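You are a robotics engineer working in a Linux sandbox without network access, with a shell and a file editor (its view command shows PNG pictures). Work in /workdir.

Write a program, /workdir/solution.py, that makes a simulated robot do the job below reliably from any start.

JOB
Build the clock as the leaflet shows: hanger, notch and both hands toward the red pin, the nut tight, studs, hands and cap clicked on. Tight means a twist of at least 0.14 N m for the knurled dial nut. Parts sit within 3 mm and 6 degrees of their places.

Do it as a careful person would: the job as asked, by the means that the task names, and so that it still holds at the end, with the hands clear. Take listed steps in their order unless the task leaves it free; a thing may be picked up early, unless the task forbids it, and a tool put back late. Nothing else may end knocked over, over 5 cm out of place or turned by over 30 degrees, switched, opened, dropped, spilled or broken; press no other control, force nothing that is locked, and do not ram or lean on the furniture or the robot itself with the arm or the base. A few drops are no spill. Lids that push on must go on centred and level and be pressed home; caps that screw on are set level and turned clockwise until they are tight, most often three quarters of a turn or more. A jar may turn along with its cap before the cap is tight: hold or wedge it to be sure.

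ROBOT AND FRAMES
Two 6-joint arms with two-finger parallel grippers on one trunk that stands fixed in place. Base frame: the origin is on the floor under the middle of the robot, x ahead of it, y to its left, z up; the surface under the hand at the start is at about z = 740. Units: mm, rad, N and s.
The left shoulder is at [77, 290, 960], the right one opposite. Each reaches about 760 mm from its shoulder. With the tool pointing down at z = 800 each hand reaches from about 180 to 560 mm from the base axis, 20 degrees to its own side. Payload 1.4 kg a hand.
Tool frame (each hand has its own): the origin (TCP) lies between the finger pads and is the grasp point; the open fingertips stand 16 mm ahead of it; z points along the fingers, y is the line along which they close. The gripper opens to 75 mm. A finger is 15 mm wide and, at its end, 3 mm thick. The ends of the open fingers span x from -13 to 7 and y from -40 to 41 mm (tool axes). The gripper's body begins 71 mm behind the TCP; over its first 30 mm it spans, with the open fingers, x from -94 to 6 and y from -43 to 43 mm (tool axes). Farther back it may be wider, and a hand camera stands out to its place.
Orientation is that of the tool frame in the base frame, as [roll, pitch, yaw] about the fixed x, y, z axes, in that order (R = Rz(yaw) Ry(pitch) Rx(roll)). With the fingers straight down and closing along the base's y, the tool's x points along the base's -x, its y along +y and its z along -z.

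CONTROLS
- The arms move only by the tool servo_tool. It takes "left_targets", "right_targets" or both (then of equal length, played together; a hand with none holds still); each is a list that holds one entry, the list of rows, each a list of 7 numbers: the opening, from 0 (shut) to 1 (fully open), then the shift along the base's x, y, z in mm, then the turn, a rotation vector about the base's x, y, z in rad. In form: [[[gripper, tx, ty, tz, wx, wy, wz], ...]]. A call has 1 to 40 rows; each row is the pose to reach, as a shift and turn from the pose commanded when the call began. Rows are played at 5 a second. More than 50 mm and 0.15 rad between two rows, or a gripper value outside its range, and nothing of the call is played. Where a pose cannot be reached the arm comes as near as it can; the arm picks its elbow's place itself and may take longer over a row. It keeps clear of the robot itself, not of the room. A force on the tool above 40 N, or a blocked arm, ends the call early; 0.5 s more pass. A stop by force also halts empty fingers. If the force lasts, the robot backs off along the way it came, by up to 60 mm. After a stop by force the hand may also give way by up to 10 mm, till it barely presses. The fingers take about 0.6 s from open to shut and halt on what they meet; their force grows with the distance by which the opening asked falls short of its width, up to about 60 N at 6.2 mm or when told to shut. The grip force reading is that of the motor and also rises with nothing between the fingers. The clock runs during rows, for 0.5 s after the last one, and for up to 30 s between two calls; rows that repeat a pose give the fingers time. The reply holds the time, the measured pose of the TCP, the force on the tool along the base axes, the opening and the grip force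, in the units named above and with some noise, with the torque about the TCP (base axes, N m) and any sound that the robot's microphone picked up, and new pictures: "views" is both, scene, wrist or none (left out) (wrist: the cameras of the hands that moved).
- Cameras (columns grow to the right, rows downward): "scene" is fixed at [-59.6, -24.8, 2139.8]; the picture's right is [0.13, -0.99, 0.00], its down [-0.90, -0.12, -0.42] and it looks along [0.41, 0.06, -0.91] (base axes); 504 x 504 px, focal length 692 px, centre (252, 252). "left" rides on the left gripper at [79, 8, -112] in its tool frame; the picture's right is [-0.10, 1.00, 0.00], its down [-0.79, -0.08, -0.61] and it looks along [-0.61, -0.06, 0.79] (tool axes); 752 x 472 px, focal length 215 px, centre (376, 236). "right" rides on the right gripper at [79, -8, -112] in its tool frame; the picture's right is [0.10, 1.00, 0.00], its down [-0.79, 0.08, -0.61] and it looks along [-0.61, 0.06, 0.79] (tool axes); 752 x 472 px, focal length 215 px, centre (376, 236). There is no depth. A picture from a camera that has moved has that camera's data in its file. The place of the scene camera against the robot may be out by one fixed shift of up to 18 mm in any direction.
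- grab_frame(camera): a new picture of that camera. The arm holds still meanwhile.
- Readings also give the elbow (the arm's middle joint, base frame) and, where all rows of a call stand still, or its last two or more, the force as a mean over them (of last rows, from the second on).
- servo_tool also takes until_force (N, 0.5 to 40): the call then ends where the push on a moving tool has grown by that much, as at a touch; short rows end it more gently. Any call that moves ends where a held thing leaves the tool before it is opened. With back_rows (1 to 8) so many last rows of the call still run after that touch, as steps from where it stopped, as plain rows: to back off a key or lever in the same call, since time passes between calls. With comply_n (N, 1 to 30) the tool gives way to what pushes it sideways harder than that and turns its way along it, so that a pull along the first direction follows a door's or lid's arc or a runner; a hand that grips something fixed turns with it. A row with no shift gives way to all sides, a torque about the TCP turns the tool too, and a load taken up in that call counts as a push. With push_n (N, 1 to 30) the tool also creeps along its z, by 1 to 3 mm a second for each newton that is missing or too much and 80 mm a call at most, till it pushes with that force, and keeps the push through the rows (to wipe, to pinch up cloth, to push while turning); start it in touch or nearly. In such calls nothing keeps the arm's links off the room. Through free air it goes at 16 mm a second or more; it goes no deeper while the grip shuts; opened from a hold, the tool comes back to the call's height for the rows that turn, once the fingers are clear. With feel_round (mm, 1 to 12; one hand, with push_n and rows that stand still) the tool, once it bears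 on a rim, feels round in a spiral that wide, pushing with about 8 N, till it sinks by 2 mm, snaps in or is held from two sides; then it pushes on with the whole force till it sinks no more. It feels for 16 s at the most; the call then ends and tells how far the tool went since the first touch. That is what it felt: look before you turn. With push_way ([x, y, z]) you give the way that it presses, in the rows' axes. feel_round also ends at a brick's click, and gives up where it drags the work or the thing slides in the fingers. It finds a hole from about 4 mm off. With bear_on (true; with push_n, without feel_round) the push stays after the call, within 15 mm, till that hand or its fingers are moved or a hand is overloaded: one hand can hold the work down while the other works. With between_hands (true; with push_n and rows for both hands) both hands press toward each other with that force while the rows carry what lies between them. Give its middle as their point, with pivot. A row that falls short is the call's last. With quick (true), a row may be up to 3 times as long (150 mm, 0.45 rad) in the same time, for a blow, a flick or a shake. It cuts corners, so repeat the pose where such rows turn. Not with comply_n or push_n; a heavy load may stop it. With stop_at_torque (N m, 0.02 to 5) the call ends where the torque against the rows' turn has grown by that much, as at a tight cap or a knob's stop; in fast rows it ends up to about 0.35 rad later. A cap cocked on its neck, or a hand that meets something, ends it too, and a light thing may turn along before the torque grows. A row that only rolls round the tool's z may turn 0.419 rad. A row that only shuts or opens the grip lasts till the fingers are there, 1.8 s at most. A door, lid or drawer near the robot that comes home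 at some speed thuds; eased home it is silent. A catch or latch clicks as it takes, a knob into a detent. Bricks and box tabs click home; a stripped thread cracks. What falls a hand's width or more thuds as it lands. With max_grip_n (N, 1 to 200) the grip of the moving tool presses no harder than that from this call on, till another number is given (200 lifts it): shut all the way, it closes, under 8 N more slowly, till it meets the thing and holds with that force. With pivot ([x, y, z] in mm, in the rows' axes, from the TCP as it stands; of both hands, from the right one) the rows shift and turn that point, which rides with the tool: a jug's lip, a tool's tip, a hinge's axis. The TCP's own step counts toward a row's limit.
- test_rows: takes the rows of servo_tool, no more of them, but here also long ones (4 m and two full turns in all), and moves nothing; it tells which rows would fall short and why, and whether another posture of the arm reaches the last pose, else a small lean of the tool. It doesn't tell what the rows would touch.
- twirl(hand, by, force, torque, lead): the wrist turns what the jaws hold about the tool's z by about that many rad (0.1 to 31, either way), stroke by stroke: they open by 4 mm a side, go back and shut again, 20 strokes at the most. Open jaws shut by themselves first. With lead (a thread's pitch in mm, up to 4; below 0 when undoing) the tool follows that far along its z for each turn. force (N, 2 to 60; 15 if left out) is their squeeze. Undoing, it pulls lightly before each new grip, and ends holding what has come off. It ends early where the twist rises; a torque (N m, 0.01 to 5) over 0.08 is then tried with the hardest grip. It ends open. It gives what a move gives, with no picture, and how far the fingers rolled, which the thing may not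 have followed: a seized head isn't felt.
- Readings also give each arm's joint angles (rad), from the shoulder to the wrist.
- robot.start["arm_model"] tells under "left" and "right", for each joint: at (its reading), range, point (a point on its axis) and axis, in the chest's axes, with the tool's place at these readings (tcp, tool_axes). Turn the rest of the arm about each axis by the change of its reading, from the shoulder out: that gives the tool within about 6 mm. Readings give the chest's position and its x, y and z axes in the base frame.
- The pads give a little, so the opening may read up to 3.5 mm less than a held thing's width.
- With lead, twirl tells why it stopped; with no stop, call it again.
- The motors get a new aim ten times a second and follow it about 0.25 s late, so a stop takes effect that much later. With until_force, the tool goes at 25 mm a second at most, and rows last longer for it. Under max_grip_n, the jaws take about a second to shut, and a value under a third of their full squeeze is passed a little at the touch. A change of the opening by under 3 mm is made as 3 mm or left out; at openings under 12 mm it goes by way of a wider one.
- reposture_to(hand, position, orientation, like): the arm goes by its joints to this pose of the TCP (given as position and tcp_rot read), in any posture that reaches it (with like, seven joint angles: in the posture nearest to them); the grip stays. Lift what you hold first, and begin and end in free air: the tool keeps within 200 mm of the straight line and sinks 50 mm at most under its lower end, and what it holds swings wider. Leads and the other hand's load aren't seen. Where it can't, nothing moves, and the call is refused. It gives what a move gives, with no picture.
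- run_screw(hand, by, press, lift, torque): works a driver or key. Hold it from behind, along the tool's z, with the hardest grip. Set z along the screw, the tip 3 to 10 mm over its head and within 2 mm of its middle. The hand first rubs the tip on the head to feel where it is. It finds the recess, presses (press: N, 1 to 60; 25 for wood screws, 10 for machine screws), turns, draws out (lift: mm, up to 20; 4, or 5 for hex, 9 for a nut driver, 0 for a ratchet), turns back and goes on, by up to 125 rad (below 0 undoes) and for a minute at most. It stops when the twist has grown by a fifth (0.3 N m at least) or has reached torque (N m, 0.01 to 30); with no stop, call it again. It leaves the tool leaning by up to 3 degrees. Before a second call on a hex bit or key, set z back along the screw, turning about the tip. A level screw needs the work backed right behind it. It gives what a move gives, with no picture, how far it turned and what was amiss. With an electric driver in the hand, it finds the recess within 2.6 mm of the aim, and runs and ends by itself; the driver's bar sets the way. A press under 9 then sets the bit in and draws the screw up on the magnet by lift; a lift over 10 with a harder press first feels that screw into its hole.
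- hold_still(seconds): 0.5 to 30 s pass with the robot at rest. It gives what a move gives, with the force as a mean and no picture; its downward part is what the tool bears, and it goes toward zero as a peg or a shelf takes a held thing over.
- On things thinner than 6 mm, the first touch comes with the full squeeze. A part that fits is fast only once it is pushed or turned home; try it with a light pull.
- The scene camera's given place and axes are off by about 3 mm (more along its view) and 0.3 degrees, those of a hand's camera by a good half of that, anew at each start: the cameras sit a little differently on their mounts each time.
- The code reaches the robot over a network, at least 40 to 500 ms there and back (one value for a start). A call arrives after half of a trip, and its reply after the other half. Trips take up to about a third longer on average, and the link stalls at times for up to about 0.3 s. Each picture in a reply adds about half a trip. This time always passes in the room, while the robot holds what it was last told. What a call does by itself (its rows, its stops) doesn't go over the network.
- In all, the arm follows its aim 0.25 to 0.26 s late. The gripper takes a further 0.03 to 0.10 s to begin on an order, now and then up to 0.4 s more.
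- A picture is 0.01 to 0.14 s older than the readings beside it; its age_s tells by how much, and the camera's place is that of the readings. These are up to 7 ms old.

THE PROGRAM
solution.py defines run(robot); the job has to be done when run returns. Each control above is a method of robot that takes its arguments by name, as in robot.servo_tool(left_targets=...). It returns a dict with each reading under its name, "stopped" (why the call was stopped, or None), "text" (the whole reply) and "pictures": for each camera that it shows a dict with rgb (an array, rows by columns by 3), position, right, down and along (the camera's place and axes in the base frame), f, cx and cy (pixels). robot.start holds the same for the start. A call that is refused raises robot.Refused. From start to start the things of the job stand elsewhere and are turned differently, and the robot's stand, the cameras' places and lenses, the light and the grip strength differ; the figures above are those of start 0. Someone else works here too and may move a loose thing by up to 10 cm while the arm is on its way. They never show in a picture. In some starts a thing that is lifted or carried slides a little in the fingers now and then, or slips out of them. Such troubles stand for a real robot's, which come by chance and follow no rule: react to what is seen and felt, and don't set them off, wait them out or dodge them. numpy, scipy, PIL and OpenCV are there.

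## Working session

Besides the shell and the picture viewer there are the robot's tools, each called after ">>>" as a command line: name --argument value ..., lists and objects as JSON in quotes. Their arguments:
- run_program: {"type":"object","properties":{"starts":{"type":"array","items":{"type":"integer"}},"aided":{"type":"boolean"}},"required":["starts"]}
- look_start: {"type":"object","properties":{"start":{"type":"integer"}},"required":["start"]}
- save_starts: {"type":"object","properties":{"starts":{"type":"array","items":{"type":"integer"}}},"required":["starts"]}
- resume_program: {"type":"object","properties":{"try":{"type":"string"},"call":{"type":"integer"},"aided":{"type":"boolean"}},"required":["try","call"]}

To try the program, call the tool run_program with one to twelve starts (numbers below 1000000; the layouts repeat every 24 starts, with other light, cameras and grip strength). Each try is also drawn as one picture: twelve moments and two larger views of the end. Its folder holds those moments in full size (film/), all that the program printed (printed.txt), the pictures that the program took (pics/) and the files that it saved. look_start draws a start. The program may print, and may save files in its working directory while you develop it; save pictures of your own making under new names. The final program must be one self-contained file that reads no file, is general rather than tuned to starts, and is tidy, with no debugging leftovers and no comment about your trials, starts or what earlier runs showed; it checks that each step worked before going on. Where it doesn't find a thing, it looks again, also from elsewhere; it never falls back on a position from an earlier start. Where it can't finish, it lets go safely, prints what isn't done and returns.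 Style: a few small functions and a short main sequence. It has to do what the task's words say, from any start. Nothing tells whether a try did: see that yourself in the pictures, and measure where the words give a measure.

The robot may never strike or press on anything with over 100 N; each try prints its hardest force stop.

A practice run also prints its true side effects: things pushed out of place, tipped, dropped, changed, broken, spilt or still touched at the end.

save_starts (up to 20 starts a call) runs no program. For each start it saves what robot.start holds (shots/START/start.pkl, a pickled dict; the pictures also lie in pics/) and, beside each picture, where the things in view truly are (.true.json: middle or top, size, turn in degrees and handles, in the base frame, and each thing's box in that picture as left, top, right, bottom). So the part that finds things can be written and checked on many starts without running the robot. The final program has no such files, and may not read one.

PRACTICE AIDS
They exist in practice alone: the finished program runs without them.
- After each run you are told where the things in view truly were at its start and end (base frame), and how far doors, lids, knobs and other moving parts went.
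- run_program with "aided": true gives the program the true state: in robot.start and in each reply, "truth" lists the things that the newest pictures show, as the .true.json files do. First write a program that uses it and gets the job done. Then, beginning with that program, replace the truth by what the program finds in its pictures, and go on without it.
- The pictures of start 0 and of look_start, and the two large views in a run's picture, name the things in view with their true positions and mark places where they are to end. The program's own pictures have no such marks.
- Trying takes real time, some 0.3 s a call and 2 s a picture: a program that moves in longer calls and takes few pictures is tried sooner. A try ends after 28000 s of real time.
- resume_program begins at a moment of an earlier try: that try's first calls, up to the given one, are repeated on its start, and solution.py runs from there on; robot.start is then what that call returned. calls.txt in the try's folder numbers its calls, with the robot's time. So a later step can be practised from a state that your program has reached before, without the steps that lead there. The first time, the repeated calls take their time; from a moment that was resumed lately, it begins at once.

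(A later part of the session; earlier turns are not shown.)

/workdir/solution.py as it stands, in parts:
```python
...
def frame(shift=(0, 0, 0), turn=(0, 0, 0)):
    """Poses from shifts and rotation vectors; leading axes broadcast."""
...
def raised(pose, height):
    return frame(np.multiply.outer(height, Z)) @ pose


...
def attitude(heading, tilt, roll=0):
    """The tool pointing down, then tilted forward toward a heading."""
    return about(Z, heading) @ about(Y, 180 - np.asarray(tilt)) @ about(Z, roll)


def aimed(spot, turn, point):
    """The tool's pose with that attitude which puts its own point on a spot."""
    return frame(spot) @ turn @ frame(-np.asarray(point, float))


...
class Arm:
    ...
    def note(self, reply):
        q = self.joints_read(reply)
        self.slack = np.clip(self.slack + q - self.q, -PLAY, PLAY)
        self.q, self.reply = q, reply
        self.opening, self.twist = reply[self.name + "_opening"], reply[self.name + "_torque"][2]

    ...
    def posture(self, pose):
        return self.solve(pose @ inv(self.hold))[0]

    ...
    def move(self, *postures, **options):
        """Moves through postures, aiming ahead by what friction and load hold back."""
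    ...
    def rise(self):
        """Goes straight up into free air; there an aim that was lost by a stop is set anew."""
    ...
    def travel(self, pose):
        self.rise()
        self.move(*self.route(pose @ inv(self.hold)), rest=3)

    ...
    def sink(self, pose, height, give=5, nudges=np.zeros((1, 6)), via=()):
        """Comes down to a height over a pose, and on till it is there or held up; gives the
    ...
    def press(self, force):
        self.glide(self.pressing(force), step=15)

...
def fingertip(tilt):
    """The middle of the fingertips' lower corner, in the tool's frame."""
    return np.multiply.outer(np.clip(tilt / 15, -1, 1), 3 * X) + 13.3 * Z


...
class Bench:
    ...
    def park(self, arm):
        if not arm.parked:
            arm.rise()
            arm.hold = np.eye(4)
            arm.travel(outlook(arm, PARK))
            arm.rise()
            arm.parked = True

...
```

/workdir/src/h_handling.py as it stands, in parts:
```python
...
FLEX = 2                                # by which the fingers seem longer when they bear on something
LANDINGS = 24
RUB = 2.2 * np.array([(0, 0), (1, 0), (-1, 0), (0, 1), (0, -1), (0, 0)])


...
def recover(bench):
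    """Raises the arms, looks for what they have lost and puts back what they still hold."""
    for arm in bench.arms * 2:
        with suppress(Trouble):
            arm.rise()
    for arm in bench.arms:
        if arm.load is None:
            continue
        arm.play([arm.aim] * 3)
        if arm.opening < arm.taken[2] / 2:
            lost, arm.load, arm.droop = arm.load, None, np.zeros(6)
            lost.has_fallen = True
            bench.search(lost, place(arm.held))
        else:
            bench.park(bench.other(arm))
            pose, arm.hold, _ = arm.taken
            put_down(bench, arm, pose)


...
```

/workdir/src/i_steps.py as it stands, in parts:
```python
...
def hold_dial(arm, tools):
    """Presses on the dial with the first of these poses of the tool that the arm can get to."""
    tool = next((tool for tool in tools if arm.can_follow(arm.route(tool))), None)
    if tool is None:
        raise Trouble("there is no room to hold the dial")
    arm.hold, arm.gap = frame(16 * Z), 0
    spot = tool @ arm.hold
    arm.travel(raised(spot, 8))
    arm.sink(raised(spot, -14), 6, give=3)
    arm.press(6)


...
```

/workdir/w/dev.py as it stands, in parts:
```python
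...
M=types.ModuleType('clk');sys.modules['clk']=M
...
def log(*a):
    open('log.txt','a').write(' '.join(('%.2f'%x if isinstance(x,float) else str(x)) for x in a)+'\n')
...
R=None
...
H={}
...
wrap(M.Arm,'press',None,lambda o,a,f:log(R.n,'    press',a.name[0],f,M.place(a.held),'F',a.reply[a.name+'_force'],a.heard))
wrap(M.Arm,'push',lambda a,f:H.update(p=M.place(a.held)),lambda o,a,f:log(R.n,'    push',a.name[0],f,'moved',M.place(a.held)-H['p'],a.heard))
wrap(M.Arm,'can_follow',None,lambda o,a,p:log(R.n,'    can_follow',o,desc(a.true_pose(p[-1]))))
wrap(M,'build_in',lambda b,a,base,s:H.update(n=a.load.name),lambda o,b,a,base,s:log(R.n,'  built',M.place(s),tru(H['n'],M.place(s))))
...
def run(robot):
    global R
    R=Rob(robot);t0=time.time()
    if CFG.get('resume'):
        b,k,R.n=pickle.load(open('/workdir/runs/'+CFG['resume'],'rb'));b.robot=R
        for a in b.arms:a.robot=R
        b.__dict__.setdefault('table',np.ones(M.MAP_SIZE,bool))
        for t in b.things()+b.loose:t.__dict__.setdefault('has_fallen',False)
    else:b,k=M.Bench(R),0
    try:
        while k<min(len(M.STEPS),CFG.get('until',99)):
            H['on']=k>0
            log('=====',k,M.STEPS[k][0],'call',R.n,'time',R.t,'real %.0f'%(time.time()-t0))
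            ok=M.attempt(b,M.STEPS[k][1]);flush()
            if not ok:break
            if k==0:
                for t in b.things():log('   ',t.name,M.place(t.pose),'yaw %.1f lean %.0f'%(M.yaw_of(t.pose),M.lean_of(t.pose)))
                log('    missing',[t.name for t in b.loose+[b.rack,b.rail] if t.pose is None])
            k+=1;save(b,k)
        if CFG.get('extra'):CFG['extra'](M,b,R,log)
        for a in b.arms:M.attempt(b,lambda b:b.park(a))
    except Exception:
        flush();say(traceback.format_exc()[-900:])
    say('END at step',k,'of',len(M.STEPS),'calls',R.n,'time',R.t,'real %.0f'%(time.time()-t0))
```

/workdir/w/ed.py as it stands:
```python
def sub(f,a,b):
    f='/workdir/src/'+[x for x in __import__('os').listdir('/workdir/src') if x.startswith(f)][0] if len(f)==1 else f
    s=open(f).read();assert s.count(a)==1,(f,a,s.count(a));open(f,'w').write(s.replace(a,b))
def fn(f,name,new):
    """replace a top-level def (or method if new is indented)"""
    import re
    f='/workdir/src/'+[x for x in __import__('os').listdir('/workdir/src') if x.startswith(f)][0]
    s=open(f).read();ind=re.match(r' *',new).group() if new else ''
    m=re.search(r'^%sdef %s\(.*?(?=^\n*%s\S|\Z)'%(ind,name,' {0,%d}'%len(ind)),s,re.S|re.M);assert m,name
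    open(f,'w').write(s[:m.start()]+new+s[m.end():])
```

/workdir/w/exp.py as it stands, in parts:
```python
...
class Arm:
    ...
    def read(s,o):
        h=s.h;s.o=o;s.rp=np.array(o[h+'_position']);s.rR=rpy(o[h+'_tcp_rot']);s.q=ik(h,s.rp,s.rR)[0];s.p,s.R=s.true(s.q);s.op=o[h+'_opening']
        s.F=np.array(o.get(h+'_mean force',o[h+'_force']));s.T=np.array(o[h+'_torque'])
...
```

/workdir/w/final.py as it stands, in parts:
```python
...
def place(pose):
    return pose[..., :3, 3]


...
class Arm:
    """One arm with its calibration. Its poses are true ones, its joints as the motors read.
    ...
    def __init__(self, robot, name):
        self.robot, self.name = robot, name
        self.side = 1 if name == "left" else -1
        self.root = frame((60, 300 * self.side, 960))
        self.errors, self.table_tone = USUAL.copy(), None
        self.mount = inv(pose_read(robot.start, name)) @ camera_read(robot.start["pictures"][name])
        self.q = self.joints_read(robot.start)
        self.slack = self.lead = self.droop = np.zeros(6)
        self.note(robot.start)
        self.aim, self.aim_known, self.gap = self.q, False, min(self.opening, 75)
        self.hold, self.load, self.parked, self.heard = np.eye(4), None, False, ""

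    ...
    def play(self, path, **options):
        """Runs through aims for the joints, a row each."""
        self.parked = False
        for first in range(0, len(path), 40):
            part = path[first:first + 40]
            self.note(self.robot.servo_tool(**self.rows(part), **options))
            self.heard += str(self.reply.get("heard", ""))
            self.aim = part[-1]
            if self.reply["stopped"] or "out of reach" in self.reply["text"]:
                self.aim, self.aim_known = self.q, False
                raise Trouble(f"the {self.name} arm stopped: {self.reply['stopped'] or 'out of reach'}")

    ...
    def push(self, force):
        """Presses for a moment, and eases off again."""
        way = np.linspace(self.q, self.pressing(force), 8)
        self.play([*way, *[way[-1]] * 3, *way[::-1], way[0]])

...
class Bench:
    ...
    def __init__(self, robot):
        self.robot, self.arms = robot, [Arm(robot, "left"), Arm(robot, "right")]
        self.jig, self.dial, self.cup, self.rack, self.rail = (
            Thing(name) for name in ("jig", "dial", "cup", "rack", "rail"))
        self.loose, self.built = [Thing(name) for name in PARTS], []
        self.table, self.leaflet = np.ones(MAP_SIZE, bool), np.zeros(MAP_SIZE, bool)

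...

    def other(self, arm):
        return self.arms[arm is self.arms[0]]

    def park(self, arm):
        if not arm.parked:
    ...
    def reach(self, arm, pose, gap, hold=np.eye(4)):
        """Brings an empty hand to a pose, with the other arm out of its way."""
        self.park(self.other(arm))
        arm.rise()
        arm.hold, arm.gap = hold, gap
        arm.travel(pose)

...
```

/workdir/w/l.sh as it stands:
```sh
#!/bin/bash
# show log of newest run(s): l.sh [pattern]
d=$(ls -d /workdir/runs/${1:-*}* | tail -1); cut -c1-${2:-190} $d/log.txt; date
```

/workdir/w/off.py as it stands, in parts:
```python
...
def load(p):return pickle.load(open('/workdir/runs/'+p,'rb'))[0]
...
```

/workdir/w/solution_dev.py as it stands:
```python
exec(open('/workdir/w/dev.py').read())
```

```bash
cd /workdir/runs/078_start25; for f in pics/*_left.json; do python3 -c "
import json,sys;d=json.load(open('$f'));print('$f'[5:8],d['position'],d['along'])"; done | sed -n 8,22p; ls pics/*.png | xargs -n1 basename | tr '\n' ' '; echo; awk '{print $1,$2,$4}' calls.txt | awk 'NR>=283 && NR<=540 {printf "%s:%.1f%s ", $1, $2-p, ($3=="servo_tool"?"":"["substr($3,1,4)"]")} {p=$2}' | fold -w 230; cat printed.txt
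```

```text
023 [361.5, 149.6, 935.5] [0.7236, 0.5871, -0.3628]
026 [318.1, 200.0, 998.8] [0.3458, 0.3766, -0.8595]
030 [394.5, 198.1, 1043.6] [0.7478, -0.4473, -0.4906]
033 [374.9, 30.0, 990.6] [0.6247, 0.2884, -0.7256]
036 [547.9, 107.5, 941.3] [-0.43, -0.8114, -0.3958]
040 [376.7, 34.3, 958.5] [0.7133, -0.4309, -0.5527]
044 [216.5, 4.8, 925.4] [0.9573, 0.0663, -0.2813]
048 [270.5, 96.0, 1005.2] [-0.1027, -0.6143, -0.7824]
050 [272.9, 29.2, 1051.9] [0.1855, -0.7861, -0.5896]
100 [433.2, 403.9, 863.0] [0.0852, -0.9182, -0.3868]
109 [441.4, 85.1, 888.7] [0.9245, 0.0803, -0.3726]
120 [443.0, 85.5, 895.5] [0.9268, 0.0814, -0.3666]
123 [311.9, 77.6, 845.3] [0.6556, -0.6591, -0.3684]
132 [463.8, 172.8, 918.9] [0.7589, -0.5284, -0.3807]
145 [464.8, 173.0, 895.0] [0.7621, -0.5285, -0.3742]
000_left.png 000_right.png 000_scene.png 006_left.png 009_left.png 011_left.png 014_left.png 017_left.png 020_left.png 023_left.png 026_left.png 030_left.png 033_left.png 036_left.png 040_left.png 044_left.png 048_left.png 050_left.png 054_right.png 057_right.png 059_right.png 062_right.png 065_right.png 067_right.png 070_right.png 073_right.png 077_right.png 079_right.png 082_right.png 085_right.png 089_right.png 093_right.png 096_right.png 100_left.png 109_left.png 120_left.png 123_left.png 132_left.png 145_left.png 149_right.png 153_left.png 161_right.png 164_right.png 183_right.png 188_left.png 199_left.png 208_left.png 213_right.png 221_right.png 235_right.png 240_left.png 242_left.png 333_left.png 339_left.png 354_left.png 361_left.png 424_left.png 427_right.png 429_right.png 431_right.png 435_left.png 438_left.png 440_left.png 444_right.png 446_right.png 448_right.png 451_left.png 459_left.png 472_right.png 479_right.png 539_right.png 541_right.png 543_right.png 545_right.png 547_right.png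 554_right.png 570_right.png 577_right.png 600_left.png 611_left.png 613_left.png 618_left.png 620_left.png 625_left.png 627_left.png 632_left.png 634_left.png 639_left.png 642_left.png 647_left.png 649_left.png 654_left.png 
283:0.9[repo] 284:8.1 285:0.1[grab] 286:2.0 287:2.0 288:1.4 289:2.6 290:5.8 291:0.1[grab] 292:0.3[test] 293:7.9 294:2.2 295:1.6 296:2.6 297:1.5 298:1.4 299:4.5 300:1.4 301:1.8 302:3.0 303:10.7 304:4.6 305:0.0[grab] 306:2.0 307:2.2
 308:1.2 309:1.4 310:2.6 311:4.8 312:0.1[grab] 313:0.2[test] 314:8.1 315:2.2 316:1.7 317:2.6 318:1.5 319:4.5 320:6.1 321:6.6 322:1.8 323:2.8 324:5.8 325:2.6 326:5.8 327:2.5 328:6.0 329:1.4 330:1.2 331:2.3 332:6.0 333:2.9 334:5.8 3
35:2.4 336:5.6 337:6.4 338:6.6 339:6.6 340:6.6 341:2.6 342:5.6 343:2.4 344:6.0 345:6.6 346:6.6 347:6.6 348:6.6 349:6.8 350:6.9 351:6.3 352:6.7 353:6.8 354:2.2 355:0.8[repo] 356:2.7 357:1.6 358:0.8[repo] 359:1.2 360:7.4 361:5.8 362
:2.2 363:1.2 364:1.2 365:1.2 366:1.2 367:1.2 368:1.2 369:2.6 370:4.8 371:0.1[grab] 372:7.6 373:6.4 374:0.1[grab] 375:3.7 376:0.1[grab] 377:3.8 378:0.1[grab] 379:9.6 380:7.4 381:0.1[grab] 382:2.7 383:4.8 384:0.1[grab] 385:6.0 386:0
.0[grab] 387:3.4 388:6.4 389:6.2 390:0.1[grab] 391:3.7 392:0.1[grab] 393:3.7 394:0.1[grab] 395:11.3 396:8.4 397:0.1[grab] 398:2.1 399:2.0 400:1.2 401:1.4 402:2.8 403:6.0 404:0.1[grab] 405:0.3[test] 406:8.0 407:2.2 408:1.8 409:2.6 
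410:1.4 411:4.6 412:1.4 413:1.8 414:3.2 415:9.5 416:4.8 417:0.1[grab] 418:2.0 419:2.0 420:1.1 421:1.5 422:2.5 423:5.9 424:0.1[grab] 425:0.2[test] 426:6.7 427:2.1 428:1.6 429:2.6 430:1.4 431:4.6 432:5.6 433:4.6 434:6.2 435:6.8 436:
1.8 437:7.4 438:1.6 439:7.2 440:1.6 441:6.6 442:1.6 443:7.0 444:6.4 445:1.6 446:7.4 447:4.6 448:6.0 449:7.1 450:1.6 451:6.8 452:7.0 453:1.6 454:6.6 455:6.8 456:1.8 457:4.6 458:5.8 459:1.6 460:6.4 461:6.6 462:6.6 463:6.6 464:1.6 46
5:6.4 466:1.6 467:7.2 468:6.4 469:2.4 470:1.8 471:1.2 472:5.6 473:5.8 474:2.2 475:1.4 476:1.2 477:1.4 478:2.6 479:4.8 480:0.0[grab] 481:3.8 482:0.1[grab] 483:3.8 484:0.0[grab] 485:3.8 486:0.1[grab] 487:6.5 488:0.1[grab] 489:2.0 49
0:2.0 491:1.2 492:1.3 493:2.9 494:5.8 495:0.0[grab] 496:0.3[test] 497:6.7 498:2.2 499:1.6 500:2.5 501:1.7 502:7.2 503:1.6 504:4.5 505:1.4 506:2.4 507:1.8 508:9.2 509:7.0 510:0.1[grab] 511:2.0 512:2.2 513:1.2 514:1.4 515:2.6 516:8.
2 517:0.1[grab] 518:0.3[test] 519:6.2 520:2.2 521:1.6 522:2.6 523:1.4 524:7.0 525:1.8 526:7.2 527:1.8 528:4.6 529:5.6 530:1.6 531:2.9 532:1.8 533:3.0 534:2.2 535:0.8[repo] 536:1.6 537:7.6 538:4.6 539:0.1[grab] 540:2.0 the stud doesn't find its seat
the stud doesn't find its seat
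the fingers don't get down to the hour hand
the fingers don't get down to the hour hand
the fingers don't get down to the hour hand
the fingers don't get down to the hour hand
the fingers don't get down to the hour hand
the fingers don't get down to the hour hand
Not done: the hour hand, the minute hand, the cap
```

```bash
cd /workdir; cp w/solution_dev.py solution.py; cat > w/cfg.py <<'E'
until=0;tries=1
def extra(M,b,R,log):
    import numpy as np
    L,Rt=b.arms
    def st(tag):
        o=R.hold_still(seconds=1);log(tag,'L',o['left_position'],o['left_tcp_rot'],o['left_force'],'R',o['right_position'])
    def hold():
        L.aim_known=False;L.rise()
        tool=M.aimed((420,480,740),M.attitude(20,35),M.fingertip(35));L.hold=M.frame(16*M.Z);L.gap=0
        spot=tool@L.hold;L.travel(M.raised(spot,25));L.sink(M.raised(spot,-25),6,give=3);L.press(8);st('pressing')
    b.park(Rt);hold()
    Rt.move(Rt.posture(M.raised(Rt.tool,20)));st('other moved')
    Rt.aim_known=False;Rt.rise();st('other repostured')
    hold()
    o=R.servo_tool(right_targets=[[[1,40*k,0,0,0,0,0] for k in range(1,20)]]);log(o['text'][:700],o['stopped']);st('other out of reach')
    Rt.note(o);Rt.aim=Rt.q;Rt.aim_known=False;Rt.rise();b.park(Rt)
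    hold()
    Rt.travel(M.aimed((420,-480,790),M.attitude(-20,20),M.fingertip(20)))
    o=R.servo_tool(right_targets=[[[1,0,0,-5*k,0,0,0] for k in range(1,20)]],until_force=8);log(o['text'][:700],o['stopped']);st('other stopped by touch')
    Rt.note(o);Rt.aim=Rt.q;Rt.aim_known=False
    hold()
    o=R.servo_tool(right_targets=[[[1,0,0,-8*k,0,0,0] for k in range(1,20)]]);log(o['text'][:700],o['stopped']);st('other stopped by force')
    Rt.note(o);Rt.aim=Rt.q;Rt.aim_known=False
    log(o['left_joint angles'],L.q)
E
```

```text
(no output)
```

>>> run_program --starts '[25]' --aided true

```text
start 25: the program ran to its end; ended at 102 s after 43 calls; force stops 1, the hardest at 42 N; side effects: none; picture: runs/079_start25/film.png
truly, at the start (base frame, mm): clock movement middle [448.0, 269.0, 769.0], turned -179.0 degrees; poured dial middle [625.0, 335.0, 795.0], turned -125.0 degrees; rubber washer middle [405.0, -10.0, 741.0], turned -151.0 degrees; brass washer middle [417.0, -90.0, 741.0], turned 150.0 degrees; knurled dial nut middle [607.0, -251.0, 744.0], turned 29.0 degrees; hour stud middle [415.0, 165.0, 747.0], turned -145.0 degrees; hour stud middle [477.0, -3.0, 747.0], turned -29.0 degrees; hour stud middle [536.0, -261.0, 747.0], turned -98.0 degrees; hour stud middle [396.0, -280.0, 747.0], turned 159.0 degrees; short hour hand middle [454.0, 391.0, 744.0], turned -115.0 degrees; long minute hand middle [681.0, 236.0, 744.0], turned -49.0 degrees; centre cap middle [397.0, -214.0, 745.0], turned -32.0 degrees
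truly, at the end (base frame, mm): clock movement middle [448.0, 269.0, 769.0], turned -179.0 degrees; poured dial middle [625.0, 335.0, 795.0], turned -125.0 degrees; rubber washer middle [405.0, -10.0, 741.0], turned -151.0 degrees; brass washer middle [417.0, -90.0, 741.0], turned 150.0 degrees; knurled dial nut middle [607.0, -251.0, 744.0], turned 29.0 degrees; hour stud middle [415.0, 165.0, 747.0], turned -145.0 degrees; hour stud middle [477.0, -3.0, 747.0], turned -29.0 degrees; hour stud middle [536.0, -261.0, 747.0], turned -98.0 degrees; hour stud middle [396.0, -280.0, 747.0], turned 159.0 degrees; short hour hand middle [454.0, 391.0, 744.0], turned -115.0 degrees; long minute hand middle [681.0, 236.0, 744.0], turned -49.0 degrees; centre cap middle [397.0, -214.0, 745.0], turned -32.0 degrees
END at step 0 of 15 calls 43 time 101.7 real 48
```

```bash
cd /workdir; w/l.sh 079 330
```

```text
5     sink l [-1.9  0.1 24.5] F [-10.7, -4.6, 23.5]
6     press l 8 [420.4 481.1 739.2] F [-1.5, 1.4, 10.1] 
pressing L [418.4, 481.2, 757.3] [3.135, 0.633, -2.796] [-1.7, 0.6, 8.6] R [255.9, -533.4, 973.2]
other moved L [418.4, 481.2, 757.3] [3.135, 0.633, -2.796] [-2.3, 0.4, 9.5] R [257.4, -533.0, 992.5]
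other repostured L [418.4, 481.2, 757.3] [3.135, 0.633, -2.796] [-0.8, -0.3, 10.2] R [257.8, -532.9, 992.5]
15     sink l [-1.1 -2.5 24.6] F [-11.3, -4.3, 23.2]
16     press l 8 [421.6 478.5 739.2] F [1.1, 1.3, 9.2] 
pressing L [419.9, 478.4, 757.4] [-3.137, 0.628, -2.794] [0.8, 0.9, 8.1] R [257.8, -532.9, 992.6]
   !! 18 None None right hand out of reach, approached as far as the arm can: row 3 (row 3: joint 4 at its end (1 is at the shoulder); short by 12.0 mm and 0.0 rad) [-0.483, 0.538, 0.0, 2.25, -0.269, 1.487, -0.11] [-0.675, 0.614, 0.0, 0.965, 1.511, 1.567, 0.199]
time: 38.5
left_position: [419.9, 478.4, 757.4]
left_tcp_rot: [-3.138, 0.628, -2.794]
left_force: [1.0, -0.3, 7.5]
left_torque: [0.05, 0.03, 0.01]
left_opening: 0.0
left_finger_force: 39.7
left_joint angles: [-0.483, 0.538, 0.0, 2.25, -0.269, 1.487, -0.11]
left_elbow: [197.1, 371.7, 1186.9]
right_position: [368.1, -534.6, 991.1]
right_tcp_rot: [3.129, 0.051, 2.267]
right_force: [-6.2, 4.4, -3.4]
right_torque: [-0.06, -0.07, 0.02]
right_opening: 74.9
right_finger_force: 0.0
right_joint angles: [-0.675, 0.614, 0.0, 0.965, 1.511, 1.567, 0.199]
right_elbow: [195.1, -408.0, 1176.0]
right hand out of reach, approached as far as the arm can: row 3 (row 3: joint 4 at its end (1 is at the shoulder);  None
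other out of reach L [419.9, 478.4, 757.4] [-3.138, 0.628, -2.794] [0.8, 0.1, 8.3] R [368.4, -534.7, 991.2]
25     sink l [-2.4  0.7 24.1] F [-11.1, -5.6, 24.1]
26     press l 8 [419.4 482.1 739.3] F [0.2, -1.1, 8.3] 
pressing L [417.3, 483.1, 757.6] [-3.136, 0.623, -2.784] [-0.4, -0.7, 8.5] R [253.4, -532.6, 974.2]
   !! 29 stopped in row 12 (right hand): the force on the tool changed by as much as was asked; the commanded pose now lies on the row's line, as far along as the tool got None 
time: 67.0
left_position: [423.1, 485.8, 761.6]
left_tcp_rot: [-3.138, 0.651, -2.789]
left_force: [-0.5, 0.8, 1.2]
left_torque: [0.02, -0.1, -0.03]
left_opening: 0.0
left_finger_force: 40.2
left_joint angles: [-0.497, 0.536, 0.0, 2.241, -0.279, 1.482, -0.115]
left_elbow: [196.2, 373.9, 1187.0]
right_position: [424.3, -479.7, 764.1]
right_tcp_rot: [3.141, 0.368, 2.799]
right_force: [-0.2, -0.1, 2.0]
right_torque: [-0.13, 0.03, -0.04]
right_opening: 74.9
right_finger_force: 0.1
right_joint angles: [-0.464, 0.627, 0.0, 1.923, 0.227, 1.527, -0.113]
right_elbow: [215.8, -378.0, 1174.1]
right joints allow a turn about the tool's z of: [2.269, -1.92]
chest position: [-0.3, 0.1, 959.9]
chest axes: [ stopped in row 12 (right hand): the force on the tool changed by as much as was asked; the commanded pose now lies on the row's line, as far along as the tool got
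other stopped by touch L [422.8, 485.7, 761.4] [-3.138, 0.649, -2.789] [0.0, 0.4, 0.0] R [424.4, -479.2, 764.1]
34     sink l [-1.  -0.6 24.4] F [-12.6, -5.7, 22.5]
35     press l 8 [421.6 480.2 739.1] F [0.2, -0.9, 9.5] 
pressing L [419.6, 480.8, 757.3] [3.136, 0.626, -2.801] [-0.6, -1.0, 9.9] R [424.3, -479.2, 764.1]
   !! 37 stopped in row 9 (right hand): the force on the tool passed its limit at 42 N (the readings are from after the stop); the commanded pose is now the measured one None 
time: 85.9
left_position: [426.1, 483.3, 762.0]
left_tcp_rot: [3.135, 0.657, -2.807]
left_force: [1.1, 0.8, -1.0]
left_torque: [0.03, -0.08, 0.01]
left_opening: 0.0
left_finger_force: 39.9
left_joint angles: [-0.485, 0.536, 0.0, 2.241, -0.288, 1.487, -0.119]
left_elbow: [196.9, 371.9, 1187.0]
right_position: [419.6, -478.6, 761.8]
right_tcp_rot: [-3.103, 0.328, 2.784]
right_force: [2.0, 0.0, 1.9]
right_torque: [0.04, 0.15, -0.07]
right_opening: 74.9
right_finger_force: 0.0
right_joint angles: [-0.447, 0.639, 0.0, 1.904, 0.267, 1.581, -0.086]
right_elbow: [220.0, -377.1, 1172.1]
right joints allow a turn about the tool's z of: [2.269, -1.92]
chest position: [-0.2, -0.0, 959.9]
chest axes: [[1 stopped in row 9 (right hand): the force on the tool passed its limit at 42 N (the readings are from after the stop); the commanded pose is now the measured one
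other stopped by force L [425.4, 483.0, 761.5] [3.135, 0.653, -2.806] [-0.2, 0.1, 0.6] R [425.0, -481.2, 762.9]
[-0.485, 0.536, 0.0, 2.241, -0.288, 1.487, -0.119] [ 0.5  0.5  0.7 -0.3 -0.1  0.1]
## END at step 0 of 15 calls 43 time 101.70 real 48
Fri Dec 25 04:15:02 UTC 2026
```

```bash
cd /workdir; grep -h -A1 '!! [0-9]* stopped' runs/0[5-7]*/log.txt | grep -v "^--" | cut -c1-200 | grep -v "stroke\|torque against" | tail -40; echo; for r in 069_start32 072_start36 073_start51 074_start39; do echo $r; w/l.sh $r 130 | sed -n '/===== 8/,$p' | grep "=====\|sink\|push\|press" | awk '/=====/{printf "\n%s %s: ", $3,$4} /sink/{gsub(/\[ */,"[");printf "%s%s%s%s ",$3,$4","$5",",$6,""} /push/{printf "PUSH "} /press/{printf "| "}'; echo; done
```

```text
16 aim [-0.428  1.308 -1.138  1.077 -0.331 -0.081] q [-0.427  1.264 -1.086  1.136 -0.331 -0.082] [0.428, 1.26, 0.0, 0.492, 1.131, 1.241, 0.082] [8.7, -4.7, 0.4] [515.  36. 819.] []
   !! 17 stopped in row 5 (left hand): the force on the tool passed its limit at 40 N (the readings are from after the stop); the commanded pose is now the measured one None 
17 aim [-0.427  1.264 -1.086  1.136 -0.331 -0.082] q [-0.43   1.288 -1.09   1.234 -0.331 -0.083] [0.431, 1.293, 0.0, 0.468, 1.241, 1.241, 0.082] [-5.1, 2.2, -1.8] [491.  45. 809.] []
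   !! 18 stopped in row 5 (left hand): the force on the tool passed its limit at 40 N (the readings are from after the stop); the commanded pose is now the measured one None 
18 aim [-0.43   1.288 -1.09   1.234 -0.331 -0.083] q [-0.428  1.289 -1.1    1.256 -0.332 -0.083] [0.429, 1.288, 0.0, 0.473, 1.255, 1.239, 0.084] [7.9, -3.7, -0.3] [489.  46. 812.] []
   !! 19 stopped in row 6 (left hand): the force on the tool passed its limit at 40 N (the readings are from after the stop); the commanded pose is now the measured one None 
19 aim [-0.428  1.289 -1.1    1.256 -0.332 -0.083] q [-0.43   1.277 -1.099  1.229 -0.33  -0.085] [0.429, 1.279, 0.0, 0.466, 1.232, 1.241, 0.086] [-2.5, 0.9, 1.0] [495.  43. 816.] []
   !! 20 stopped in row 6 (left hand): the force on the tool passed its limit at 40 N (the readings are from after the stop); the commanded pose is now the measured one None 
20 aim [-0.43   1.277 -1.099  1.229 -0.33  -0.085] q [-0.432  1.285 -1.129  1.249 -0.328 -0.086] [0.433, 1.283, 0.0, 0.445, 1.246, 1.243, 0.086] [-0.4, 0.4, -0.5] [495.  42. 820.] []
   !! 21 stopped in row 3 (left hand): the force on the tool passed its limit at 40 N (the readings are from after the stop); the commanded pose is now the measured one None 
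21 aim [-0.432  1.285 -1.129  1.249 -0.328 -0.086] q [-0.433  1.296 -1.106  1.255 -0.33  -0.085] [0.433, 1.299, 0.0, 0.459, 1.258, 1.243, 0.086] [8.8, -3.5, -1.4] [488.  45. 810.] []
   !! 22 stopped in row 5 (left hand): the force on the tool passed its limit at 40 N (the readings are from after the stop); the commanded pose is now the measured one None 
22 aim [-0.433  1.296 -1.106  1.255 -0.33  -0.085] q [-0.436  1.319 -1.069  1.246 -0.324 -0.087] [0.436, 1.318, 0.0, 0.504, 1.244, 1.248, 0.087] [-1.6, 1.1, -4.9] [479.  49. 790.] []
   !! 23 stopped in row 5 (left hand): the force on the tool passed its limit at 40 N (the readings are from after the stop); the commanded pose is now the measured one None 
23 aim [-0.436  1.319 -1.069  1.246 -0.324 -0.087] q [-0.436  1.278 -1.111  1.261 -0.321 -0.087] [0.436, 1.276, 0.0, 0.463, 1.258, 1.25, 0.087] [-2.0, 0.8, -3.4] [490.  44. 819.] []
   !! 24 stopped in row 4 (left hand): the force on the tool passed its limit at 40 N (the readings are from after the stop); the commanded pose is now the measured one None 
24 aim [-0.436  1.278 -1.111  1.261 -0.321 -0.087] q [-0.437  1.276 -1.115  1.267 -0.321 -0.087] [0.436, 1.274, 0.0, 0.459, 1.265, 1.25, 0.087] [-1.2, 1.8, -0.9] [489.  43. 821.] []
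   !! 276 stopped in row 20 (left hand): the torque grew by the amount asked; the commanded pose is now the measured one None 
   !! 293 stopped in row 3 (left hand): the torque grew by the amount asked; the commanded pose is now the measured one None 
   !! 304 stopped in row 4 (right hand): the torque grew by the amount asked; the commanded pose is now the measured one None 
   !! 376 stopped in row 9 (left hand): the arm was blocked (hand on something outside); the commanded pose is now the measured one None 
## the left arm stopped: stopped in row 9 (left hand): the arm was blocked (hand on something outside); the commanded pose is now the measured one
   !! 431 stopped in row 8 (left hand): the arm was blocked (hand on something outside); the commanded pose is now the measured one None 
## the left arm stopped: stopped in row 8 (left hand): the arm was blocked (hand on something outside); the commanded pose is now the measured one
   !! 487 stopped in row 8 (left hand): the arm was blocked (hand on something outside); the commanded pose is now the measured one None 
## the left arm stopped: stopped in row 8 (left hand): the arm was blocked (hand on something outside); the commanded pose is now the measured one
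   !! 324 stopped in row 5 (right hand): the held thing left the tool; the commanded pose is now the measured one None 
## Traceback (most recent call last):
   !! 269 stopped in row 24 (left hand): the torque grew by the amount asked; the commanded pose is now the measured one None 
   !! 278 stopped in row 15 (left hand): the torque grew by the amount asked; the commanded pose is now the measured one None 
   !! 262 stopped in row 11 (left hand): the held thing left the tool; the commanded pose is now the measured one thud 
## the left arm stopped: stopped in row 11 (left hand): the held thing left the tool; the commanded pose is now the measured one
   !! 440 stopped in row 3 (left hand): the torque grew by the amount asked; the commanded pose is now the measured one None 
   !! 266 stopped in row 21 (left hand): the torque grew by the amount asked; the commanded pose is now the measured one None 
   !! 356 stopped in row 20 (left hand): the torque grew by the amount asked; the commanded pose is now the measured one None 
   !! 218 stopped in row 27 (left hand): the torque grew by the amount asked; the commanded pose is now the measured one None 
   !! 29 stopped in row 12 (right hand): the force on the tool changed by as much as was asked; the commanded pose now lies on the row's line, as far along as the tool got None 
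time: 67.0
   !! 37 stopped in row 9 (right hand): the force on the tool passed its limit at 42 N (the readings are from after the stop); the commanded pose is now the measured one None 
time: 85.9

069_start32

stud 1: l[-0.5,2.,0.6] r[3.3,2.4,13.7] | l[-1.2,-0.4,9. l[0.3,-0.1,8.5] l[1.8,-1.1,8.6] l[0.9,1.6,8.8] l[1.1,-1.2,4.5] PUSH | 
stud 2: l[-1.4,0.8,-0.2] r[2.7,1.9,13.8] | l[-0.7,0.,5.2] PUSH | 
stud 3: r[0.1,-0.1,0.1] r[4.8,2.5,4.2] | r[-1.,-1.6,0.2] r[0.3,0.9,3.4] | r[0.1,1.4,0.5] r[4.1,1.8,3.6] | r[1.1,0.5,-0.4] r[0.2,0.3,2.7] | r[0.3,-1.2,-0.2] l[1.1,-1.3,13.2] | r[2.1,1.1,4.4] PUSH | 
stud 4: r[-1.6,-1.,0.4] l[2.2,-1.8,13.9] | r[1.2,1.,3.9] PUSH | 
the hour: l[-1.4,-1.,-1.2] l[-0.7,-1.4,19.5] l[-0.5,-0.,11.1] l[1.,-0.1,3.9] PUSH 
the minute: l[-0.8,0.9,-0.3] l[0.5,-0.2,4.6] PUSH 
the cap: l[-1.2,-1.,0. l[2.,1.7,6.3] PUSH l[1.5,1.2,6.8] l[1.6,-0.6,6.4] l[0.1,-0.3,6.6] PUSH l[-1.,-3.7,7. PUSH l[0.6,-3.8,6.7] l[-0.5,-3.,7. l[0.2,-2.2,6.2] l[-0.,-0.6,6.6] l[-0.6,0.5,6.7] l[2.,-0.7,3.9] PUSH 
072_start36

stud 1: l[-1.6,0.2,0.3] r[2.,2.5,13.2] | l[0.8,-0.2,4.8] PUSH | 
stud 2: r[-1.4,-0.8,-0.1] r[0.1,0.5,4.1] | r[-1.3,1.5,-0.1] l[2.3,-2.4,13.4] | r[0.7,-0.,4.7] PUSH r[0.7,1.6,4.2] r[0.7,1.6,3.8] PUSH | 
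stud 3: r[1.4,-0.8,0.5] l[-0.2,-2.,13.2] | r[1.3,3.6,9.1] r[0.8,-0.,4.8] PUSH | 
stud 4: r[-0.1,0.7,-0. l[2.2,-1.9,13.7] | r[1.3,1.,4. PUSH | 
the hour: r[-0.6,1.7,0. r[1.3,0.5,4.2] PUSH 
the minute: l[-0.8,-0.8,-0.6] l[-0.1,-0.4,11.4] l[0.5,-0.1,11.6] l[4.3,-3.5,11.9] l[4.5,-3.,15.6] l[2.5,-1.9,15.1] l[-0.9,0.8,4.7] PUSH 
the cap: l[-1.,-0.9,0.4] l[0.7,0.2,4.3] PUSH 
073_start51

stud 1: l[-1.4,-0.6,0.3] r[-0.8,2.7,13.7] | l[1.9,0.9,8.2] l[1.5,-1.2,3.9] PUSH 
stud 2: l[-1.7,0.2,-0.3] r[1.2,5.3,13.7] | l[1.8,-0.4,3.9] PUSH 
stud 3: r[0.9,2.4,-0.7] l[-1.2,-1.7,13.3] | r[-1.3,3.2,9.2] r[-0.8,1.4,4.8] PUSH 
stud 4: r[-0.4,1.4,-1.2] r[-3.3,0.,2.7] | r[1.,3.5,0.2] r[-2.4,2.,1.9] | r[-2.,4.1,0. l[0.2,-0.8,13.4] | r[2.,4.4,8.9] r[0.7,3.1,8.7] r[0.7,2.1,8.9] r[1.3,1.4,8.9] r[0.9,0.5,8.8] r[4.5,1.5,6.7] PUSH r[4.2,-1.1,8.9] r[2.,-1.3,8.7] r[-0.8,-0.2,8.9] r[3.5,-1.4,9.2] r[4.9,0.7,5.4] PUSH r[3.9,1.7,5. r[-0.9,2.2,9.4] r[0.9,0.9,8.9] PUSH r[1.9,0.4,9. r[2.9,2.,8.7] r[0.8,-1.6,9. PUSH r[-0.5,-0.1,9.2] r[-2.,0.9,9.1] PUSH r[-1.9,4.2,8.7] PUSH r[1.7,4.,8.9] PUSH r[4.1,2.2,5. r[2.3,0.9,9.2] r[-0.1,3.,9.1] r[-3.2,1.1,3.5] | r[0.2,1.3,-1. l[-0.5,-0.3,13.5] | r[0.4,3.1,7.1] r[1.4,3.,6.9] r[2.4,3.1,3.2] PUSH 
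the hour: l[-0.,1.,-0.5] l[0.5,-1.,3.5] PUSH 
the minute: l[-1.5,0.8,0. l[1.4,-2.2,14.6] l[1.9,-0.5,3.7] PUSH 
the cap: l[-1.6,-1.2,0.1] l[0.2,0.7,5.9] PUSH l[0.7,-0.9,6.3] l[1.4,-1.6,3.1] PUSH 
074_start39

stud 1: l[-0.4,-0.4,-0.2] r[1.8,2.9,13. | l[1.9,-0.1,3.6] PUSH 
stud 2: r[-1.3,1.2,-2.5] l[2.1,-2.8,13.4] | r[1.,2.1,6.9] r[0.7,0.9,3.5] PUSH 
stud 3: r[-0.7,0.8,-2.4] l[-1.1,-2.1,12.3] | r[2.4,1.4,4.7] PUSH 
stud 4: r[-1.3,0.2,-0.3] l[0.2,-2.8,13.1] | r[1.5,2.5,3.2] PUSH 
the hour: l[-1.9,-0.8,-1.4] l[1.1,0.2,19.7] l[-0.1,-0.2,4.5] PUSH 
the minute: l[-0.6,1.1,-0.7] l[0.1,2.,14.6] l[2.7,1.,14.2] l[-0.1,0.7,10.4] l[2.1,-0.9,14.6] l[-0.9,0.,3.4] PUSH 
the cap: r[0.6,-0.1,0.4] r[0.8,1.1,3.5] PUSH 
```

```bash
cd /workdir; sed -i 's/bench\.other(arm)/arm.other/g; s/self\.other(arm)/arm.other/g' src/*.py; python3 - <<'E'
exec(open('w/ed.py').read())
sub('g','''    def other(self, arm):
        return self.arms[arm is self.arms[0]]

''','')
sub('g','''        self.robot, self.arms = robot, [Arm(robot, "left"), Arm(robot, "right")]
''','''        self.robot, self.arms = robot, [Arm(robot, "left"), Arm(robot, "right")]
        self.arms[1].other, self.arms[0].other = self.arms
''')
sub('b','''        self.robot, self.name = robot, name
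''','''        self.robot, self.name, self.other = robot, name, None
''')
sub('b','''        """Runs through aims for the joints, a row each."""''','''        """Runs through aims for the joints, a row each. A stop makes both arms lose their aims."""''')
sub('b','''                self.aim, self.aim_known = self.q, False
                raise''','''                for arm in (self, self.other) if self.reply["stopped"] else (self,):
                    arm.note(self.reply)
                    arm.aim, arm.aim_known = arm.q, False
                raise''')
sub('h','''            with suppress(Trouble):
                arm.push(23''','''            if not (arm.other.parked or arm.other.aim_known):
                arm.other.press(HOLD_DOWN)
            with suppress(Trouble):
                arm.push(23''')
sub('h','LANDINGS = 24\n','LANDINGS = 24\nHOLD_DOWN = 6                           # N with which the other hand bears on the dial\n')
sub('i','arm.press(6)','arm.press(HOLD_DOWN)')
sub('/workdir/w/dev.py',"        b.__dict__.setdefault('table'","        b.arms[1].other,b.arms[0].other=b.arms\n        b.__dict__.setdefault('table'")
sub('/workdir/w/dev.py',"log(R.n,'    push',a.name[0],f,'moved',M.place(a.held)-H['p'],a.heard))","log(R.n,'    push',a.name[0],f,'moved',M.place(a.held)-H['p'],a.heard))\nwrap(M,'come_down',None,lambda o,a,p,f:log(R.n,'    down',M.place(a.held)-M.place(p)))")
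E
grep -n "other" src/*.py | grep -v "for other\|others\|# \|\"\"\"" | cut -c1-150; echo 'until=99;tries=3' > w/cfg.py
```

```text
src/b_arm.py:33:        self.robot, self.name, self.other = robot, name, None
src/b_arm.py:98:                for arm in (self, self.other) if self.reply["stopped"] else (self,):
src/d_vision.py:76:            odd &= ~self.cover(other.pieces, other.pose, 3)
src/g_bench.py:30:        self.arms[1].other, self.arms[0].other = self.arms
src/g_bench.py:63:        self.park(arm.other)
src/g_bench.py:98:                  if (thing.name, other.name) not in (("stud", "nut"), ("dial", "cup"))]
src/g_bench.py:148:                if norm(other.corners() - place(thing.pose), axis=1).min() < 90]
src/h_handling.py:105:            bench.park(arm.other)
src/h_handling.py:112:    around = sorted((norm(place(other.pose) - place(thing.pose)), k)
src/h_handling.py:113:                    for k, other in enumerate(bench.loose) if other.pose is not None)
src/h_handling.py:204:            if not (arm.other.parked or arm.other.aim_known):
src/h_handling.py:205:                arm.other.press(HOLD_DOWN)
src/i_steps.py:149:    watcher = arm.other
src/i_steps.py:256:    helps = {arm: holdings(bench, arm.other, hole) for arm in bench.arms}
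src/i_steps.py:265:    hold_dial(arm.other, helps[arm][0][costs(arm, working).clip(0, 99).sum(0).argsort()[:12]])
```

>>> run_program --starts '[25]' --aided true

```text
start 25: the program ran to its end; ended at 2747 s after 832 calls; force stops 0; side effects: none; picture: runs/080_start25/film.png
truly, at the start (base frame, mm): clock movement middle [448.0, 269.0, 769.0], turned -179.0 degrees; poured dial middle [625.0, 335.0, 795.0], turned -125.0 degrees; rubber washer middle [405.0, -10.0, 741.0], turned -151.0 degrees; brass washer middle [417.0, -90.0, 741.0], turned 150.0 degrees; knurled dial nut middle [607.0, -251.0, 744.0], turned 29.0 degrees; hour stud middle [415.0, 165.0, 747.0], turned -145.0 degrees; hour stud middle [477.0, -3.0, 747.0], turned -29.0 degrees; hour stud middle [536.0, -261.0, 747.0], turned -98.0 degrees; hour stud middle [396.0, -280.0, 747.0], turned 159.0 degrees; short hour hand middle [454.0, 391.0, 744.0], turned -115.0 degrees; long minute hand middle [681.0, 236.0, 744.0], turned -49.0 degrees; centre cap middle [397.0, -214.0, 745.0], turned -32.0 degrees
truly, at the end (base frame, mm): clock movement middle [581.0, 99.0, 799.0], turned -90.0 degrees; poured dial middle [570.0, 99.0, 792.0], turned -89.0 degrees; brass washer middle [570.0, 99.0, 796.0], turned 142.0 degrees; knurled dial nut middle [570.0, 99.0, 801.0], turned -72.0 degrees; hour stud middle [569.0, 165.0, 797.0], turned -152.0 degrees; hour stud middle [636.0, 100.0, 797.0], turned -24.0 degrees; hour stud middle [504.0, 98.0, 797.0], turned -77.0 degrees; hour stud middle [407.0, -279.0, 747.0], turned 163.0 degrees; short hour hand middle [454.0, 391.0, 744.0], turned -115.0 degrees; long minute hand middle [681.0, 236.0, 744.0], turned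 -49.0 degrees; centre cap middle [397.0, -214.0, 745.0], turned -32.0 degrees
the stud doesn't find its seat
the stud doesn't find its seat
the stud doesn't find its seat
the stud doesn't find its seat
the stud doesn't find its seat
the stud doesn't find its seat
END at step 11 of 15 calls 832 time 2746.6 real 2950
```

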